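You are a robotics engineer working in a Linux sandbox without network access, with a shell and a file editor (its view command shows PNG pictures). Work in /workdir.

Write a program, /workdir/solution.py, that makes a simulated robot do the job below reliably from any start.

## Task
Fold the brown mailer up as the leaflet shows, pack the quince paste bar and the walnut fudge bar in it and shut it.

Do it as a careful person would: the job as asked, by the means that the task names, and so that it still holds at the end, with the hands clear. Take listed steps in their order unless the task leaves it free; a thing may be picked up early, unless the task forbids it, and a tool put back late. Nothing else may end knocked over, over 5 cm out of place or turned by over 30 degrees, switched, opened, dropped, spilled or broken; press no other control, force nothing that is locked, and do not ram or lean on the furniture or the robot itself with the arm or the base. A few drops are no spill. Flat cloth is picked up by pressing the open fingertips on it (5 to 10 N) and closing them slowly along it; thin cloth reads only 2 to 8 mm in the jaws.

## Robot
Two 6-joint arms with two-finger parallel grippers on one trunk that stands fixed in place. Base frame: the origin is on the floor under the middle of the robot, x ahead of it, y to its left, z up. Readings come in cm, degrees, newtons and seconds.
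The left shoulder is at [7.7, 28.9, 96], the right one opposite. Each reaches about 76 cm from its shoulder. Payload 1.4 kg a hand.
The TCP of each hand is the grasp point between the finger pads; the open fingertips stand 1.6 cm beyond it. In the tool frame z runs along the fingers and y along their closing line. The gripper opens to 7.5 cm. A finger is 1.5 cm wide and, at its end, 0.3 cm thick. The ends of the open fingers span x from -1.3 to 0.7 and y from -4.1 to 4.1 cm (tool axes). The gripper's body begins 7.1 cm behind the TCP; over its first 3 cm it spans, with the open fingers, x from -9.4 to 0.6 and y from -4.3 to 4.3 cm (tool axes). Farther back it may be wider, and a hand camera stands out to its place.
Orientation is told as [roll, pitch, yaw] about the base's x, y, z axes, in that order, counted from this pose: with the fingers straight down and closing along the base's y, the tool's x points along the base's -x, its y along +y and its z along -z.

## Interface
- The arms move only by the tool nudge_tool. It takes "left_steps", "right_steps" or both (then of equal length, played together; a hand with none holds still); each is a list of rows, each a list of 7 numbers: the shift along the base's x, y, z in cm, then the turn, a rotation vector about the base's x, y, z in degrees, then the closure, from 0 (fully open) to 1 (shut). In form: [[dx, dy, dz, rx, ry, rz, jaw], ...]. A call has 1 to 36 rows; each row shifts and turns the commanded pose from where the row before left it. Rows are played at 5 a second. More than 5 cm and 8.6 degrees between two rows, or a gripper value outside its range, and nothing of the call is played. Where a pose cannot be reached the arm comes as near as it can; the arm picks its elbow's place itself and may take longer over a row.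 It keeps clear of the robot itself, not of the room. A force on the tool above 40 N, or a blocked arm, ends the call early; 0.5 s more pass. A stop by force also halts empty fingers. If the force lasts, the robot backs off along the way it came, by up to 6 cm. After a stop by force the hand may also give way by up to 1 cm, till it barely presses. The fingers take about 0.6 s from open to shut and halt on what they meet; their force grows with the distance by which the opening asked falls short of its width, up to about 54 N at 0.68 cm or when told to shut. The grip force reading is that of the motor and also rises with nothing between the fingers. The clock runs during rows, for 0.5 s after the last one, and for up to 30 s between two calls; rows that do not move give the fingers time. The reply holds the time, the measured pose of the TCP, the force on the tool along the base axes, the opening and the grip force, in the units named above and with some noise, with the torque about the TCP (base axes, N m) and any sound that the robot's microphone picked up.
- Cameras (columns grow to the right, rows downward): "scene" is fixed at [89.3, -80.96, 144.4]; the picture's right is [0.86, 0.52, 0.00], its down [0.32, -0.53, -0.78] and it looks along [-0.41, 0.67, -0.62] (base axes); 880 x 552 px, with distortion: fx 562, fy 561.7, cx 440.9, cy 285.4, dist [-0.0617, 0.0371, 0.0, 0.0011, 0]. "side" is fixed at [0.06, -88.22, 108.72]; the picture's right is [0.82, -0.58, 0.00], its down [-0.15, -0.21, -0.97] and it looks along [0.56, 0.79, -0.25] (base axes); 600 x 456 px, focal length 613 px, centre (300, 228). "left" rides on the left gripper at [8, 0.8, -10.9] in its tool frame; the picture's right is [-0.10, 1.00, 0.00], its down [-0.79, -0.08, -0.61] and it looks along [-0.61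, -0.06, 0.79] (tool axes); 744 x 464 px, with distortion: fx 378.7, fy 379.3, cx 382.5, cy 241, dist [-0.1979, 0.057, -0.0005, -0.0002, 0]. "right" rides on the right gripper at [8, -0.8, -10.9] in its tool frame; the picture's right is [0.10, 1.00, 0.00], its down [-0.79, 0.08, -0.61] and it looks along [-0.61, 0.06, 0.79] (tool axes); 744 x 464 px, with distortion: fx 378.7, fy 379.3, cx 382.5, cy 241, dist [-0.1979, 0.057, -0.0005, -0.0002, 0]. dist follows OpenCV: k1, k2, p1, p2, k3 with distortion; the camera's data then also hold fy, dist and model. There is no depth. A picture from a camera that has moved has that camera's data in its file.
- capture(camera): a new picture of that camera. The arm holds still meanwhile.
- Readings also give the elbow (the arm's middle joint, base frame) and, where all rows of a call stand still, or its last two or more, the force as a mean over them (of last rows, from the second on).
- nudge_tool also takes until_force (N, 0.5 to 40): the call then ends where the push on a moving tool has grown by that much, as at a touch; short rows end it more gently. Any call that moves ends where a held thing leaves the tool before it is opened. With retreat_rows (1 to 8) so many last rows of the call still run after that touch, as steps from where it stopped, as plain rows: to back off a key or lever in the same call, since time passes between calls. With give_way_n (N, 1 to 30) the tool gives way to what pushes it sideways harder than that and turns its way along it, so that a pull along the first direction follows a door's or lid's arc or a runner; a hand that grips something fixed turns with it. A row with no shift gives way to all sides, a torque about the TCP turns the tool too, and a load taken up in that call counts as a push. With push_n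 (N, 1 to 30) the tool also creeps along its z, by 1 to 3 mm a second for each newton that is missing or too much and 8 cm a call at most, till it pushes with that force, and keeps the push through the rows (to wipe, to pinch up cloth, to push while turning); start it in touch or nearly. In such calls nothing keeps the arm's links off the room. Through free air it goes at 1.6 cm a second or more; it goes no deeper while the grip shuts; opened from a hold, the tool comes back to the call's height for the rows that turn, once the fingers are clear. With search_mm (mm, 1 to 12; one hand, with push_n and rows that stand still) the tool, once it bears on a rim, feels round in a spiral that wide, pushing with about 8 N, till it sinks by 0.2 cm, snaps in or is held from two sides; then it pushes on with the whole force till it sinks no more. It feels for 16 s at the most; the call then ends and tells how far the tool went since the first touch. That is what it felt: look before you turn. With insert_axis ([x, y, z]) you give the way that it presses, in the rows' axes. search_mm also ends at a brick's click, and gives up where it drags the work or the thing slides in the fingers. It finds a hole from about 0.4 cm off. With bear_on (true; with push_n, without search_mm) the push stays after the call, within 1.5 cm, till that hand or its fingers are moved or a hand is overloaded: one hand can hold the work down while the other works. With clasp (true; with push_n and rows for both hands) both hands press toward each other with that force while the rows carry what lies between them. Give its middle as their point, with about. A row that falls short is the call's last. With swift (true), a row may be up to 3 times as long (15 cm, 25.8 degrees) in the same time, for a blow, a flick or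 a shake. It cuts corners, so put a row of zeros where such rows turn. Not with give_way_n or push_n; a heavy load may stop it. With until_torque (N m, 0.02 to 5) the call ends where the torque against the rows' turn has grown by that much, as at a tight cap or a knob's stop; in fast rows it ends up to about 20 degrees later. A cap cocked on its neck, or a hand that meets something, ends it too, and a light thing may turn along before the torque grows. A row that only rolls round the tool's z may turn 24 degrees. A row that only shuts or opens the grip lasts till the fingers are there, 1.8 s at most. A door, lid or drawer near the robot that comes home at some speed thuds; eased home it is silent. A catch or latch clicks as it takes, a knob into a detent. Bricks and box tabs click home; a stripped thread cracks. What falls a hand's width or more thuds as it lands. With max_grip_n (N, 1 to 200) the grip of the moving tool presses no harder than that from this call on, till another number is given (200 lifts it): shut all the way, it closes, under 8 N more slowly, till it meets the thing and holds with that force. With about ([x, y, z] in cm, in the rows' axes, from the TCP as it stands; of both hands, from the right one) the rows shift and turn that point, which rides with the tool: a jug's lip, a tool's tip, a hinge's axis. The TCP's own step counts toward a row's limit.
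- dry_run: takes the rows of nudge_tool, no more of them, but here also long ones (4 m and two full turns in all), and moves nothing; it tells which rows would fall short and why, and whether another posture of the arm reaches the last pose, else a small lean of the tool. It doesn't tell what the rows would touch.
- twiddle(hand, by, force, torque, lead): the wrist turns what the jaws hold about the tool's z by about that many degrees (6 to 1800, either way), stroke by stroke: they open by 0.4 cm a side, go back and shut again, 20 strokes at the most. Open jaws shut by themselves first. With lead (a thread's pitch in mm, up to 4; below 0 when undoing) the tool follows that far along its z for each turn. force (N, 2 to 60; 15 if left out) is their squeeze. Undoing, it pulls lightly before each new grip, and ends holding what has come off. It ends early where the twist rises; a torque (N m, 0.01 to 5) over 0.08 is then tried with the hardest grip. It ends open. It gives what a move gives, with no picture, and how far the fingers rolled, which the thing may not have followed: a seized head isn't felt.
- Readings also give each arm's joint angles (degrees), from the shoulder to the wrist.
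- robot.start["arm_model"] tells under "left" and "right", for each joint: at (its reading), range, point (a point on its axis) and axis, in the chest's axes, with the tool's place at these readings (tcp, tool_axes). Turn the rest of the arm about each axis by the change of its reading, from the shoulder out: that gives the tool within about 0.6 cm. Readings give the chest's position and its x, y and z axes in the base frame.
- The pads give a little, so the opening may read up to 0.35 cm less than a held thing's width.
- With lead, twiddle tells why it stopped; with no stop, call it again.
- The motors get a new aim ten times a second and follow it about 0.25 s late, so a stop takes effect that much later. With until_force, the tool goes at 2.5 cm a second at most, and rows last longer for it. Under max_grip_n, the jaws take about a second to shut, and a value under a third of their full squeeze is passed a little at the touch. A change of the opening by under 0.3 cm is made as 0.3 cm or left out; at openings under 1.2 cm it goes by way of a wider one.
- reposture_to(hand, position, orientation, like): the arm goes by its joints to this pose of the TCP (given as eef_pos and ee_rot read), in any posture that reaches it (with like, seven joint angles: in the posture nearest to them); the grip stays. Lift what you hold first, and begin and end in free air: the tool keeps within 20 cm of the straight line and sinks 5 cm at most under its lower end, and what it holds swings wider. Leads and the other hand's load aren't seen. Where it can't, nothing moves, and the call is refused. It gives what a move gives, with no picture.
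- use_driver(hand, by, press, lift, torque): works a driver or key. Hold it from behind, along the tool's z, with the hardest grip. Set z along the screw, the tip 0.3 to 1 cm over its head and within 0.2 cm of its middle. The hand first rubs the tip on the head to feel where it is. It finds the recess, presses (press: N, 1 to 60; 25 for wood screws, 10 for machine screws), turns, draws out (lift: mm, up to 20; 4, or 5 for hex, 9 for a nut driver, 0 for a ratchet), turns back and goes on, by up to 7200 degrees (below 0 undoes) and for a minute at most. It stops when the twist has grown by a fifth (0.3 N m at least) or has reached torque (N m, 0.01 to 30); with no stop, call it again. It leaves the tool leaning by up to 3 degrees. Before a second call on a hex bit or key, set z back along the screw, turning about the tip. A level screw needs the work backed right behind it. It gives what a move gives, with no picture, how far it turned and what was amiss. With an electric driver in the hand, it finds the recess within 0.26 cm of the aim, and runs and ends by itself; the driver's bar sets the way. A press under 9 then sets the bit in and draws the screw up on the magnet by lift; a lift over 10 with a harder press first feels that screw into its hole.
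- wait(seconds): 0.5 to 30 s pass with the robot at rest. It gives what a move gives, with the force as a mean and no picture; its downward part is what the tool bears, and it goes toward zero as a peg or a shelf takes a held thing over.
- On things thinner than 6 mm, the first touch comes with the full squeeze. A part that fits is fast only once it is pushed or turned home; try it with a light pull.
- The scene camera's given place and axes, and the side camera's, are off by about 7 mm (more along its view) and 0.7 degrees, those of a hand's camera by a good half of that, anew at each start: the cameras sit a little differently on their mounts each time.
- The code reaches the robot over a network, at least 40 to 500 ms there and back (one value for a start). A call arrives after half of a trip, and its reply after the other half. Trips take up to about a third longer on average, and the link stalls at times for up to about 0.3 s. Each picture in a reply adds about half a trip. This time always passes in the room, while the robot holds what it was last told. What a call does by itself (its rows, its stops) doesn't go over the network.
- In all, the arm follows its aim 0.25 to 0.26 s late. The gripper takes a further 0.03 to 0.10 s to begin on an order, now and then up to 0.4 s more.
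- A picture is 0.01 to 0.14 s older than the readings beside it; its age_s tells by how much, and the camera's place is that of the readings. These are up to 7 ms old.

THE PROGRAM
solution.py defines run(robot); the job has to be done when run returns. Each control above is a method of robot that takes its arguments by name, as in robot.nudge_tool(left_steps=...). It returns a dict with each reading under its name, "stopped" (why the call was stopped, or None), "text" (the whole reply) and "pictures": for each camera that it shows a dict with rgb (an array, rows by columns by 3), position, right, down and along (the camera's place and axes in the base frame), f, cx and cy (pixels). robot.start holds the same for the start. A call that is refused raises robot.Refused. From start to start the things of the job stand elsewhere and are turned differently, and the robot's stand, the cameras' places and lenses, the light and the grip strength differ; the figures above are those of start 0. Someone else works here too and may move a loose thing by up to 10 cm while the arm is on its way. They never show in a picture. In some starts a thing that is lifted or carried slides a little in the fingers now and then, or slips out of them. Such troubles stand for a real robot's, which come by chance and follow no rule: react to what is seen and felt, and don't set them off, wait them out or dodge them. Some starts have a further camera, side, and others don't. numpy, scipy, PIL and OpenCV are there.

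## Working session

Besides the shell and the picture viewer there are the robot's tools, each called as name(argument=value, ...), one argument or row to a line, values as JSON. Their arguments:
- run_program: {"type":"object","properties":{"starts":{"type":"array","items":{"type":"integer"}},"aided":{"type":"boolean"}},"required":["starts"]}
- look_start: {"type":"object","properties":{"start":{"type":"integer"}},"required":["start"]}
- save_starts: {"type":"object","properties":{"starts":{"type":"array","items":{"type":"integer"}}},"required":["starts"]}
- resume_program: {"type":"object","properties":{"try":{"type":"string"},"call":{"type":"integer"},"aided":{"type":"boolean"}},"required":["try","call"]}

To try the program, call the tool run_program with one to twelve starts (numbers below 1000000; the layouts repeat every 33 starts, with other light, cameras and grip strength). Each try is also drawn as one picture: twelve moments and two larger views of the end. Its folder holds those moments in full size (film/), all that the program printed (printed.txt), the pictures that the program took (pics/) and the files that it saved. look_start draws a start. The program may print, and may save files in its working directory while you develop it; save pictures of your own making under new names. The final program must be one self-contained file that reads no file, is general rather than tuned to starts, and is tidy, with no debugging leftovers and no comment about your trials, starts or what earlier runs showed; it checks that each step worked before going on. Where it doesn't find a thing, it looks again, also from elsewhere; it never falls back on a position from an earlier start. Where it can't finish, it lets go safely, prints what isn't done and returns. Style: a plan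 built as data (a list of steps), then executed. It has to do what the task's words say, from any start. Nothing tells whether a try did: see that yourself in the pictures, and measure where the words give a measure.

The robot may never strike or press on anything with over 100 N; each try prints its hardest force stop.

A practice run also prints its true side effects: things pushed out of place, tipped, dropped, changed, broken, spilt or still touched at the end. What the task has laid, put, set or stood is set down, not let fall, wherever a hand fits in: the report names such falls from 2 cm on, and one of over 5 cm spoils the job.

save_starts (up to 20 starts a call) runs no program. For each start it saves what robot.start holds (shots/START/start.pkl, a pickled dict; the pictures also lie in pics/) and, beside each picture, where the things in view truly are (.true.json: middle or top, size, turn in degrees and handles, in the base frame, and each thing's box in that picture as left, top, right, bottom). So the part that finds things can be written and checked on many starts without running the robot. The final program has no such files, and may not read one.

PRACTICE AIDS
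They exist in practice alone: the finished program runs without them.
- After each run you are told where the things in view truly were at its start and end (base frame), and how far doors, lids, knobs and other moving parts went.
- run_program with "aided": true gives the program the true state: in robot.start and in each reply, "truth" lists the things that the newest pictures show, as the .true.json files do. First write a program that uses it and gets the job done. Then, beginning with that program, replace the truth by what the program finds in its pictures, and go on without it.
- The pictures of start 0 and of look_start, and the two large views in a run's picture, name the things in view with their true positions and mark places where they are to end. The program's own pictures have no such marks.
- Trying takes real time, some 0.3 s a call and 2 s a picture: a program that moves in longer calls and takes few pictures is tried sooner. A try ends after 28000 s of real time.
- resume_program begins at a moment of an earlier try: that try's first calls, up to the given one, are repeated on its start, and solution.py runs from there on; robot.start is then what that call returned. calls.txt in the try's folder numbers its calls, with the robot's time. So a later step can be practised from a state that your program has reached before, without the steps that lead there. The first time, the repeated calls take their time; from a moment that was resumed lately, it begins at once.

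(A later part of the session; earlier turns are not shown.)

```bash
cd /workdir; cat src/60_skills.py
```

```text
# ---------------------------------------------------------------- handling the card

FIN = vec(-1.8, 0, 0.45)        # a point on the sloping edge of the fingers, on the side away from the camera
# Pairs of places on the blank's rim between which two fingertips can hold it, in both orders and on both halves:
# for each place u, v and the bearing from which it is open.
NOOKS = [[(s * u, v, 90 - s * (90 - way)) for u, v, way in pair[::order]] for s, order, pair in product((1, -1), (1, -1), (
    [(14.7, 6.3, 45), (-14.7, -6.3, 225)], [(10.2, 12.2, 20), (-10.2, 12.2, 160)], [(10.2, 12.2, 20), (-14.7, -6.3, 225)],
    [(8.6, 22.6, 35), (-14.7, -6.3, 225)], [(8.6, 22.6, 35), (3, -12, -90)], [(3, 28.4, 90), (3, -12, -90)]))]
EAR_FOLDED = 70
AHEAD = vec(1, 0, 0)
FACING = vec(41, 0, -90)        # the mailer's place once its front and back wall stand: lid away from the robot


def hand_toward(direction):
    return "left" if direction[1] > 0 else "right"


def homeward(body, hand, point):
    return unit(level(body.arms[hand].points[0] - point))


def ease_off(body, shifts):
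    """Take the push off hands where they have got to, and draw them away."""
    routes = {}
    for hand, shift in shifts.items():
        arm = body.arms[hand]
        here = replace(arm.aim, point=arm.tip(arm.aim.at))
        routes[hand] = [here.moved(0.1 * unit(shift)), here.moved(shift)]
    body.move(routes)


def crosswise(body):
    """Where the flat blank is to lie: with its lid to the left or to the right, whichever is nearer."""
    yaw = 180 * round(body.belief.place[2] / 180)
    return vec(body.depth, -9 * cos(yaw), yaw)


def slide_routes(place, motion, nooks, lean):
    """The aims of two fingertips that stand on the table and carry the flat blank along between two of its nooks."""
    floors = [panel_poses(place + motion * share, [])["floor"] for share in np.linspace(0, 1, 7)]
    points = np.array([carry(floor, [(u, v, 0) for u, v, _ in nooks]) for floor in floors])
    routes = {}
    for hand, nook, own, other in zip(HANDS, nooks, points.swapaxes(0, 1), points.swapaxes(0, 1)[::-1]):
        inwards, ways, out = unit(other - own), unit(np.gradient(own, axis=0)), bearing(place[2] + nook[2])
        backs = np.cross(UP, inwards) * SIDE[hand]
        tools = [leaning(np.interp(point[0], (28, 56), (3, lean)), back, back) for point, back in zip(own, backs)]
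        aims = [Aim(point + 0.2 * inward + 0.7 * abs(tool[2, 0]) * UP, tool, 1, 4.5 * inward + 2 * way - 3 * UP)
                for point, tool, inward, way in zip(own, tools, inwards, ways)]
        routes[hand] = [aims[0].moved(2 * out + 7 * UP), aims[0].moved(2 * out + 0.7 * UP), aims[0].moved(2 * out, -3 * UP),
                        aims[0].moved(0, -4 * out - 3 * UP)] + aims
    return routes


def slide_blank(body):
    """Take the flat blank between two fingertips, and slide and turn it as far toward its place as they reach."""
    place = body.belief.place.copy()
    gap = crosswise(body) - place

    def skew(routes):
        """How far the fingertips stand behind one another, at the worst; too near the robot counts as well."""
        left, right = (np.array([aim.point for aim in routes[hand]]) for hand in HANDS)
        return np.degrees(np.arccos(unit(left - right)[:, 1].min())) + 8 * max(0, 29 - np.r_[left, right][:, 0].min())

    for share, lean in product((1, 0.8, 0.6, 0.4, 0.2), (15, 30)):
        choices = sorted((slide_routes(place, gap * share, nooks, lean) for nooks in NOOKS), key=skew)
        routes = next((routes for routes in choices if skew(routes) < 48 and body.reaches(routes)), None)
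        if routes:
            break
    else:
        raise Trouble("the mailer is out of reach")
    body.travel({hand: route[0] for hand, route in routes.items()})
    if body.look() > 1:
        raise Trouble("the mailer has been moved")
    body.move({hand: route[1] for hand, route in routes.items()}, pace=2.5)
    body.move({hand: route[2:4] for hand, route in routes.items()}, pace=0.6, rest=1)
    body.trace({hand: route[4:] for hand, route in routes.items()}, pace=1, most=(3, 3, 0.3))
    ease_off(body, {hand: 6 * UP - level(route[-1].force) / 4 for hand, route in routes.items()})
    body.belief.state[Belief.PLACE] += gap * share
    body.belief.loosen(1.5, 5)


def hold_down(body, hand, point, tool, press=18):
    down = Aim(point, tool, 1)
    body.move({hand: [withdrawn(down, 7), withdrawn(down, 0.7)]}, pace=3)
    body.move({hand: down.moved(0, -press * UP)}, pace=0.6)


def against_holder(body, hand, aims, **options):
    """Take one hand through its aims while the other holds the mailer down and takes up half the sideways push."""
    hold = body.arms[OTHER[hand]].aim
    body.move({hand: aims, OTHER[hand]: [hold.moved(0, hold.force * UP - level(aim.force) / 2) for aim in aims]},
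              **options)


def spot(name, reach, along, depth=0.0):
    """A point of the flat blank: from a panel's hinge outward, along the hinge, and below the panel's middle."""
    panel = PANELS[name]
    return panel.pivot + panel.out * reach + panel.axis * along - UP * depth


def springback(name, angle):
    """The moment with which a crease resists being folded slowly."""
    return PANELS[name].stiffness * min(angle, 0.35 * angle + 12)


def edge_tool(out, lean, dip=0, yaw=0):
    """A tool whose jaws close across an edge: it dips on its camera's side, leans outward and swings that side out."""
    camera = np.cross(out, UP) * -np.sign(out[1])
    return turn(np.cross(camera, out) * yaw) @ turn(np.cross(UP, out) * lean) @ leaning(dip, camera, camera)


def meet_edge(body, hand, push):
    """Set a fingertip on the table beside a flat panel and slide it up to the edge that it is to push on."""
    out = -unit(level(push.force))
    body.travel({hand: push.moved(1.5 * out + 7 * UP)})
    body.move({hand: push.moved(1.2 * out + 0.7 * UP)}, pace=3)
    route = [push.moved(1.2 * out, -2 * UP), push.moved(0, -2 * UP - 5 * out), push.moved(0, level(push.force) - 2 * UP)]
    against_holder(body, hand, route, pace=0.5)


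def wedge_up(body, hand, name, u, opening=3.4):
    """Get a finger under a flat panel and raise it till its crease has given.

    The fingertip rocks on the table while its high corner presses on the panel's edge and takes that along.
    Then the finger leans back, so that its low corner goes into the gap.
    """
    panel, jaw = PANELS[name], 1 - opening / FULL_OPENING
    out, edge = body.way(*panel.out), vec(u, 0, 0) + panel.out * (panel.hinge + panel.reach)

    def rocking(lean, dip, yaw, push):
        tool = edge_tool(out, lean, dip, yaw)
        height = abs(tool[2]) @ (1.3, 0.3, 0)
        return Aim(body.at(*edge) + height * UP, tool, jaw, -2 * UP - push * out, pad(tool, out, opening) - (0.7, 0, 0))

    def lifting(angle):
        tool, push = edge_tool(out, 45), 0.5 + 2 * springback(name, min(angle, 15)) / panel.reach
        point = carry(body.panel(name, {name: angle}), edge)
        return Aim(point, tool, jaw, push * (UP - out), pad(tool, out, opening) - (0, 0, 1.3))

    meet_edge(body, hand, rocking(10, 0, 14, 8))
    poses = [(10, 0, 14, 8), (10, 24, 14, 8), (28, 24, 4, 8), (45, 18, 0, 4)]
    against_holder(body, hand, [rocking(*now) for pair in zip(poses, poses[1:]) for now in np.linspace(*pair, 12)[1:]])
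    against_holder(body, hand, [lifting(angle) for angle in range(11, 47, 7)], pace=0.25, rest=8)
    free = lifting(24)
    against_holder(body, hand, [free.moved(0), free.moved(3 * out), free.moved(6 * out + 5 * UP)], pace=1.5)
    body.belief.guess(name, 18, 8)


def pry_flap(body, hand, opening=3.4):
    """Press a finger against a side flap's edge and raise it by friction, till the inner wall's crease has given."""
    arm, name, out = body.arms[hand], f"{hand} inner wall", body.way(SIDE[hand], 0, 0)

    def prying(curl, push):
        place, tool = body.panel(name, flap(hand, 0, curl)), edge_tool(out, 15 - curl / 3)
        force = place[:3, :3] @ (-SIDE[hand] * push, 0, 1 + min(curl, 26) / 20)
        return Aim(carry(place, (SIDE[hand] * 22, 0, 0.1)), tool, 1 - opening / FULL_OPENING, force, pad(tool, out, opening))

    def overshoot(aim):
        return (aim.point - arm.tip(aim.at)) @ out

    meet_edge(body, hand, prying(0, 8))
    start, lift = overshoot(prying(0, 8)), 0
    for curl in np.linspace(0, 44, 7):
        goal = prying(curl, 8)
        against_holder(body, hand, [goal.moved(lift * UP, goal.force)], pace=0.15, rest=12 * (curl == 44))
        if overshoot(goal) > start + 0.8:
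            break
        lift = np.clip(lift + 0.5 * (goal.point - arm.tip(goal.at))[2], -1, 1.2)
    here = replace(arm.aim, point=arm.tip(arm.aim.at))
    against_holder(body, hand, [here.moved(0.5 * out), here.moved(2 * out), here.moved(4.5 * out + 6 * UP)], pace=1.5)
    for crease in hangs_on(name)[:2]:
        body.belief.guess(crease, 11, 6)


def open_gap(body, creases, least, action):
    """Work on a flat panel till it stays far enough off the table for a fingertip to go under it."""
    for _ in range(3):
        if sum(map(body.belief.angle, creases)) < least:
            action()
            body.look()
    if sum(map(body.belief.angle, creases)) < 0.75 * least:
        raise Trouble(f"the {creases[-1]} does not come off the table")


def pressing(body, name, angles, point, tool, extra=0.0):
    """The aim at which a shut fingertip holds a panel, and the creases that it hangs on, at these angles."""
    place = body.panel(name, angles)
    force = springback(name, angles[name]) / ((point - PANELS[name].pivot) @ PANELS[name].out) + extra
    return Aim(carry(place, point), tool, 1, place[:3, 2] * force)


def near_side(body):
    """The sign of u on the robot's side, when the mailer lies crosswise."""
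    return -np.sign(body.way(1, 0, 0)[0])


def wall_aims(body, name, angles, reach=4.6, **options):
    """The aims at which a fingertip holds the front or the back wall at these angles."""
    panel = PANELS[name]
    point = spot(name, reach, 3 * near_side(body) * panel.axis[0], 0.4)
    tool = leaning(55, body.way(*panel.out), -AHEAD)
    return [pressing(body, name, {name: angle}, point, tool, **options) for angle in angles]


def slip_under(body, hand, name, u, depth):
    """Slide a shut fingertip along the table under the raised edge of a panel."""
    panel = PANELS[name]
    out = body.way(*panel.out)
    low = Aim(body.at(u, 0, 0.3) + out * (panel.hinge + panel.reach), leaning(55, out, -AHEAD), 1)
    body.move({hand: [low.moved(2 * out + 2 * UP), low.moved(1.5 * out, -1.5 * UP)]}, pace=1.5)
    body.trace({hand: [low.moved(-share * depth * out, -3 * out) for share in (0.3, 0.7, 1)]})


def overfold_wall(body, hand, name, angles):
    """Push a wall past upright and hold it there till its crease has given."""
    body.belief.guess(name, 68, 10)
    body.trace({hand: wall_aims(body, name, (*angles, 120, 120))})
    body.wait(3)
    body.move({hand: [aim.moved(0) for aim in wall_aims(body, name, (80, 50))]})


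def raise_front_wall(body):
    body.belief.settle()
    back, u = body.way(0, 1, 0), 3 * near_side(body)
    hand, tool = hand_toward(-back), leaning(25, back, -AHEAD)
    body.travel({OTHER[hand]: Aim(body.at(u, 5, 10), tool, 1)})
    hold_down(body, OTHER[hand], body.at(u, 1, BOARD), tool)
    open_gap(body, ["front wall"], 9, partial(wedge_up, body, hand, "front wall", u))
    slip_under(body, hand, "front wall", u, 1.8)
    overfold_wall(body, hand, "front wall", (25, 45, 65, 85, 105))
    ease_off(body, {hand: -6 * back + 5 * UP, OTHER[hand]: 3 * back + 9 * UP})


def raise_back_wall(body):
    """Lift the lid by its tuck flap till the back wall stays off the table, then get behind that wall and raise it."""
    back, u = body.way(0, 1, 0), 3 * near_side(body)
    hand, holding, tool = hand_toward(back), leaning(32, -back, -AHEAD), leaning(55, back, -AHEAD)
    holder = OTHER[hand]

    def around(radius, angle):
        return Aim(body.at(u, 5.65 + radius * cos(angle), radius * sin(angle)), tool, 1)

    body.travel({holder: Aim(body.at(0, -6, 13), holding, 1), hand: Aim(body.at(0, 32, 12), leaning(15, back, -AHEAD), 0.55)})
    lying = body.belief.angle("back wall") < 20
    if lying and body.belief.angle("tuck flap") < 9:
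        body.move({holder: Aim(body.at(0, 10, 9), holding, 1)}, pace=3)
        hold_down(body, holder, body.at(u, 16.5, BOARD), holding)
        open_gap(body, ["tuck flap"], 9, partial(wedge_up, body, hand, "tuck flap", u))
        ease_off(body, {holder: 8 * UP})
    hold_down(body, holder, body.at(u, 0, BOARD), holding)
    body.belief.guess("back wall", 45, 20)
    if lying:
        radius = np.interp(body.belief.angle("tuck flap"), (20, 55), (19.7, 16.8))
        slip_under(body, hand, "tuck flap", u, 22.7 - radius)
        body.move({hand: [around(radius - angle / 90, angle) for angle in range(10, 101, 15)]}, pace=1.2, rest=8)
        body.move({hand: [around(20, 80), around(24, 55)]}, pace=2.5)
    body.move({hand: [around(25, 30), around(17, 11)]}, pace=2.5)
    body.trace({hand: [around(9, 19)]})
    overfold_wall(body, hand, "back wall", (40, 55, 70, 85, 105))
    ease_off(body, {hand: 5 * back + 1 * UP, holder: -3 * back + 9 * UP})
    body.move({hand: body.arms[hand].aim.moved(14 * back + 5 * UP)}, pace=3)
    body.belief.guess("lid", 0, 5)


def squeeze_walls(body, angle=148):
    """Fold the front and the back wall toward each other, so far that they spring back to upright."""
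    walls = {hand_toward(body.way(*PANELS[name].out)): name for name in ("front wall", "back wall")}
    outs = {hand: body.way(*PANELS[name].out) for hand, name in walls.items()}
    firsts = {hand: wall_aims(body, name, [body.belief.angle(name)], 5.3)[0] for hand, name in walls.items()}
    body.travel({hand: aim.moved((17 if walls[hand] == "back wall" else 8) * outs[hand] + 6 * UP)
                 for hand, aim in firsts.items()})
    body.move({hand: [aim.moved(4 * outs[hand]), aim.moved(outs[hand])] for hand, aim in firsts.items()})
    routes = {}
    for hand, name in walls.items():
        routes[hand] = [aim.moved(0, level(aim.force) * 0.3 - UP) for aim in wall_aims(body, name, (80, 95), 4.9)]
        routes[hand] += [aim.moved(0, aim.force * 0.7) for aim in wall_aims(body, name, (108, 120), 4.9)]
        routes[hand] += wall_aims(body, name, [131], 4.9)
        routes[hand] += wall_aims(body, name, [141], 4.9, extra=6) + wall_aims(body, name, [angle] * 3, 4.9, extra=13)
    body.trace(routes, rest=2, leeway=1.8)
    body.wait(4)
    body.move({hand: [aim.moved(0, aim.force * share) for aim, share in zip(wall_aims(body, name, (120, 95, 70)), (0.6, 0.1, 0))]
               for hand, name in walls.items()}, pace=1)
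    body.move({hand: body.arms[hand].aim.moved(9 * outs[hand] + 3 * UP) for hand in HANDS})
    for name in walls.values():
        body.belief.guess(name, 87, 6)
    for hand in HANDS:
        body.belief.guess(f"{hand} front ear", -7, 10)
        body.belief.guess(f"{hand} back ear", -15, 12)
    body.belief.guess("lid", -6, 5)
    body.belief.loosen(1.5, 4)


def gap_to(body, goal):
    return np.r_[goal[:2] - body.belief.place[:2], wrap(goal[2] - body.belief.place[2])]


def turn_by_front_wall(body):
    """Pinch the standing front wall and turn the mailer to face the robot, as far as the wrist allows."""
    place, wall, gap = body.belief.place.copy(), body.panel("front wall"), gap_to(body, FACING)
    hand = hand_toward(body.at(0, -20, 0))
    grip, floor = carry(wall, spot("front wall", 2.6, 0)), body.panel("floor")
    upright = wall[:3, :3] @ PANELS["front wall"].out

    def stroke(side, share):
        across = side * wall[:3, 0]
        start = pose(grip, np.stack([across, np.cross(-upright, across), -upright], 1))
        places = [panel_poses(place + gap * part, [])["floor"] @ np.linalg.inv(floor) @ start
                  for part in np.linspace(0, share, 7)]
        return [Aim(there[:3, 3], there[:3, :3], 1) for there in places]

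    side, share = next((side, share) for share in np.linspace(1, 0, 11) for side in (1, -1)
                       if body.reaches({hand: stroke(side, share)}, margin=8))
    route = stroke(side, share)
    start = replace(route[0], jaw=0.55)
    body.travel({hand: start.moved(9 * upright)})
    body.move({hand: start})
    body.move({hand: route[0]}, rest=4, max_grip_n=15)
    body.move({hand: route[1:]}, pace=1)
    end = replace(route[-1], jaw=0.6)
    body.move({hand: [end, end]}, rest=2)
    body.move({hand: end.moved(9 * UP)})
    body.belief.state[Belief.PLACE] += gap * share
    body.belief.loosen(1, 4)
    for name in ("front wall", "back wall"):
        body.belief.guess(name, body.belief.angle(name) - 2, 3)


def in_box(hand, out=15, back=28, roll=0):
    """A tool that leans to its own side and toward the robot, its camera turned from the robot toward that side."""
    up = unit(vec(-np.tan(np.radians(back)), -SIDE[hand] * np.tan(np.radians(out)), 1))
    return leaning(np.degrees(np.arccos(up[2])), level(up), bearing(180 + SIDE[hand] * roll))


def fold_ear(body, hand, wall, angle=146):
    """Sweep an ear inward past square. The fingertip pushes low, so that the ear's wall is swayed little."""
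    name, end = f"{hand} {wall} ear", 1 if wall == "back" else -1

    def aim(now, reach, height):
        back = np.interp(now, (30, 90), (10, 20) if wall == "back" else (20, 5))
        point = vec(SIDE[hand] * (9 + reach), end * (5.65 + height), -0.25)
        push = pressing(body, name, {name: now}, point, in_box(hand, 30, back, -72))
        return push.moved(0, push.force - UP * np.linalg.norm(push.force) * 0.6 * (now > 80))

    first = aim(body.belief.angle(name) - 25, 4.4, 2.2).moved(0)
    outside = first.moved(body.way(SIDE[hand] * 6, 0, 0))
    body.move({hand: [outside.moved(8 * UP), outside, first]}, pace=2)
    path = [(10, 4.4, 2.2), (40, 4.3, 2.4), (70, 4, 2.8), (95, 3.7, 2.6), (115, 3.7, 2.1), (132, 3.7, 1.7)]
    body.trace({hand: [aim(*step) for step in path + [(angle, 3.7, 1.3)] * 3]}, rest=1)
    body.move({hand: [aim(115, 3.7, 1.5).moved(0, -UP), aim(90, 3.7, 1.5).moved(0), aim(65, 3.7, 1.5).moved(0)]}, pace=1)
    body.move({hand: body.arms[hand].aim.moved(body.way(SIDE[hand] * 6, 0, 4))})
    body.belief.guess(name, 85, 10)


def fold_ears(body, hand):
    body.travel({hand: Aim(body.at(SIDE[hand] * 20, 0, 13), in_box(hand, 30, 5, -72), 1)})
    hold_floor(body, OTHER[hand])
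    for wall in ("front", "back"):
        if body.belief.angle(f"{hand} {wall} ear") < EAR_FOLDED:
            fold_ear(body, hand, wall)
            body.belief.guess(f"{wall} wall", min(body.belief.angle(f"{wall} wall"), 81), 4)
    leave_floor(body, OTHER[hand])


def flap(hand, rise, curl):
    """The crease angles of a side flap whose outer wall has risen and whose inner wall has curled so far."""
    return {f"{hand} outer wall": rise, f"{hand} wall top": curl / 2, f"{hand} inner wall": curl / 2}


def astride(body, hand, lean, back=25):
    """A tool whose jaws close across a side wall, leaning outward and toward the robot."""
    front = body.way(0, -1, 0)
    return turn(np.cross(UP, body.way(SIDE[hand], 0, 0)) * lean) @ leaning(back, front, front)


def roll_aims(body, hand, path):
    """Aims for the inner fingertip on a side flap. Where no opening is given, the outer one backs the outer wall."""
    name, out, aims = f"{hand} inner wall", body.way(SIDE[hand], 0, 0), []
    for rise, curl, reach, lean, opening in path:
        tool = astride(body, hand, lean, np.interp(lean, (30, 55), (25, 12)))
        push = pressing(body, name, flap(hand, rise, curl), spot(name, reach, 0, 0.2) - (0, 1, 0), tool)
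        if opening is None:
            opening = (9.55 - abs(body.local(push.point)[0])) / cos(lean)
            push.force = push.force * UP - 2 * out
        aims.append(replace(push, jaw=1 - opening / FULL_OPENING, at=pad(tool, -out, opening)))
    return aims


def straighten_walls(body, hand):
    """Nudge the front and the back wall upright: leaning, they hold their ears too high for a side flap to roll over."""
    out, back = body.way(SIDE[hand], 0, 0), body.way(0, 1, 0)
    touch = Aim(body.at(SIDE[hand] * 7.5, -6.2, 3.2), in_box(hand, 30, 20, -72), 1)
    body.travel({hand: touch.moved(-3.5 * back + 8 * UP)})
    body.move({hand: [touch.moved(-3.5 * back), touch.moved(0, 2 * back)]}, pace=1.5, rest=6)
    body.move({hand: [touch.moved(-1.5 * back), touch.moved(-3 * back + 11 * UP)]}, pace=1.5)
    touch = Aim(body.at(SIDE[hand] * 7.8, 6.5, 2.8), astride(body, hand, 50, 0), 1)
    way_in = [touch.moved(11 * out + 4 * back + 7 * UP), touch.moved(8 * out + 4.5 * back), touch.moved(4.5 * back)]
    body.travel({hand: touch.moved(10 * out - 8 * back + 12 * UP)})
    body.move({hand: way_in}, pace=2.5)
    body.move({hand: touch.moved(0, -2 * back)}, pace=1, rest=6)
    body.move({hand: [touch.moved(1.5 * back), touch.moved(8 * out + 2 * back), touch.moved(12 * out + 8 * UP)]})
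    for name in ("front wall", "back wall"):
        body.belief.guess(name, 86, 4)


def hold_floor(body, hand):
    tool = in_box(hand, 10, 24)
    body.travel({hand: Aim(body.at(SIDE[hand] * 4, -5, 13), tool, 1)})
    hold_down(body, hand, body.at(SIDE[hand] * 2, -0.3, BOARD), tool)


def leave_floor(body, hand):
    ease_off(body, {hand: -12 * in_box(hand, 10, 24)[:, 2]})
    body.move({hand: body.arms[hand].aim.moved(body.way(SIDE[hand] * 14, 0, 0))}, pace=3)


def roll_flap(body, hand):
    """Roll a side flap up, over the ears and down into the box.

    The fingertip pushes close to the narrow top at first, so that both of its creases bend.
    """
    out = body.way(SIDE[hand], 0, 0)
    outer, top, inner = map(body.belief.angle, flap(hand, 0, 0))
    if outer < 25:
        low = Aim(body.at(SIDE[hand] * 21.5, -1, 0.4), astride(body, hand, 55, 12), 1)
        body.travel({hand: low.moved(4 * out + 6 * UP)})
        body.move({hand: [low.moved(3 * out + 2 * UP), low.moved(2 * out), low.moved(-0.8 * out)]}, pace=1.5)
        path = [(10, 28, 4.4, 55, 0), (30, 40, 4.4, 55, 0), (50, 46, 3.2, 45, 3), (70, 46, 1.8, 35, 6)]
    else:
        path = [(outer - 10, top + inner - 10, 3, 35, 6.6), (max(outer, 70), max(top + inner, 54), 2.6, 33, 6.6)]
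        body.travel({hand: roll_aims(body, hand, path)[0].moved(4 * UP + 2 * out)})
    over = ((86, 48, 0.9, 30, 6.6), (90, 66, 0.9, 28, 6.6), (90, 85, 1.2, 24, 5), (90, 105, 1.8, 16, None))
    path += [step for step in over if step[1] > top + inner]
    for name, angle, spread in zip(flap(hand, 0, 0), (70, 60, 80), (20, 3, 40)):
        body.belief.guess(name, angle, spread)
    body.trace({hand: roll_aims(body, hand, path + [(90, 120, 2.2, 8, None)])})
    leave_floor(body, OTHER[hand])
    body.trace({hand: roll_aims(body, hand, [(90, *step, 0, None) for step in ((135, 3), (149, 4), (156, 5.2))])})


def across_wall(body, hand, height, opening, push=0):
    """The aim at which the outer finger lies against a side wall and the other is inside the box."""
    middle = min(9, 9.6 - opening / 2)
    return Aim(body.at(SIDE[hand] * middle, -1, height), astride(body, hand, 0), 1 - opening / FULL_OPENING, -push * UP)


def close_wall(body, hand):
    """Squeeze a rolled flap low down, till its tabs have slid over the floor to their slots."""
    arm, out = body.arms[hand], body.way(SIDE[hand], 0, 0)
    body.move({hand: across_wall(body, hand, 1.3, arm.opening + 0.2)})
    body.move({hand: across_wall(body, hand, 1.3, 0.6)}, pace=0.4, rest=4, max_grip_n=200)
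    if arm.opening > 1:
        body.set_jaws(hand, 0.1)
    if not 0.7 < arm.opening < 1.25:
        raise Trouble(f"the {hand} side wall does not close")
    body.belief.state[Belief.PLACE] += out * (out @ (arm.tip() - arm.aim.point))
    for name, angle in zip(flap(hand, 0, 0), (89.6, 75, 104)):
        body.belief.guess(name, angle, 3)


def stroke_wall(body, hand):
    """Stroke a doubled wall down till its tabs click. The grip is sought at which the pads just slide."""
    arm, opening = body.arms[hand], 0.8
    for _ in range(5):
        body.set_jaws(hand, 1.7)
        if body.heard("click"):
            break
        body.move({hand: across_wall(body, hand, 2.9, 1.7)}, rest=1)
        body.set_jaws(hand, opening)
        for push in (14, 18, 22, 25):
            body.move({hand: across_wall(body, hand, 2.9, opening, push)}, rest=3)
            slid = arm.tip()[2] < TABLE + 1.7
            if slid or body.heard("click"):
                break
        body.move({hand: replace(arm.aim, point=arm.tip()).moved(0)})
        opening += -0.04 if slid else 0.03
    body.move({hand: replace(across_wall(body, hand, 2.5, 0), jaw=0.3 if body.heard("click") else 0)}, rest=2)
    body.move({hand: withdrawn(arm.aim, 10)})


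def press_wall(body, hand):
    """Lay the fingers' sloping edges on a double wall and press its tabs home."""
    out = body.way(SIDE[hand], 0, 0)
    top = Aim(body.at(SIDE[hand] * 8.8, -0.6, 6.4), leaning(38, out, -out), 0.45, at=FIN)
    body.travel({hand: top.moved(3 * UP + out)})
    body.move({hand: [top.moved(0.5 * UP), top.moved(0, -18 * UP)]}, pace=1, rest=8)
    body.move({hand: [top, top.moved(5 * UP + 4 * out)]})


def fold_side(body, hand):
    """Fold a side flap over its ears into a double wall."""
    belief, creases = body.belief, list(flap(hand, 0, 0))

    def doubled():
        outer, top, inner = map(belief.angle, creases)
        return outer > 82 and top + inner > 160

    body.sounds.clear()
    if doubled():
        body.travel({hand: across_wall(body, hand, 11, 4.4).moved(body.way(SIDE[hand] * 0.8, -4, 0))})
        body.move({hand: across_wall(body, hand, 1.3, 4.4).moved(body.way(SIDE[hand] * 0.8, 0, 0))})
    else:
        hold_floor(body, OTHER[hand])
        if f"{OTHER[hand]} lock" not in body.done:
            straighten_walls(body, hand)
        if belief.angle(creases[0]) < 25:
            open_gap(body, creases[1:], 5, partial(pry_flap, body, hand))
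        roll_flap(body, hand)
    close_wall(body, hand)
    stroke_wall(body, hand)
    if not body.heard("click"):
        stand_back(body)
    if doubled():
        press_wall(body, hand)
    belief.loosen(1, 4)
    if body.heard("click"):
        body.done.add(f"{hand} lock")
        for name in (*creases, f"{hand} front ear", f"{hand} back ear"):
            belief.fix(name, 89.5)
        for name in ("front wall", "back wall"):
            belief.guess(name, 87, 2.5)
```

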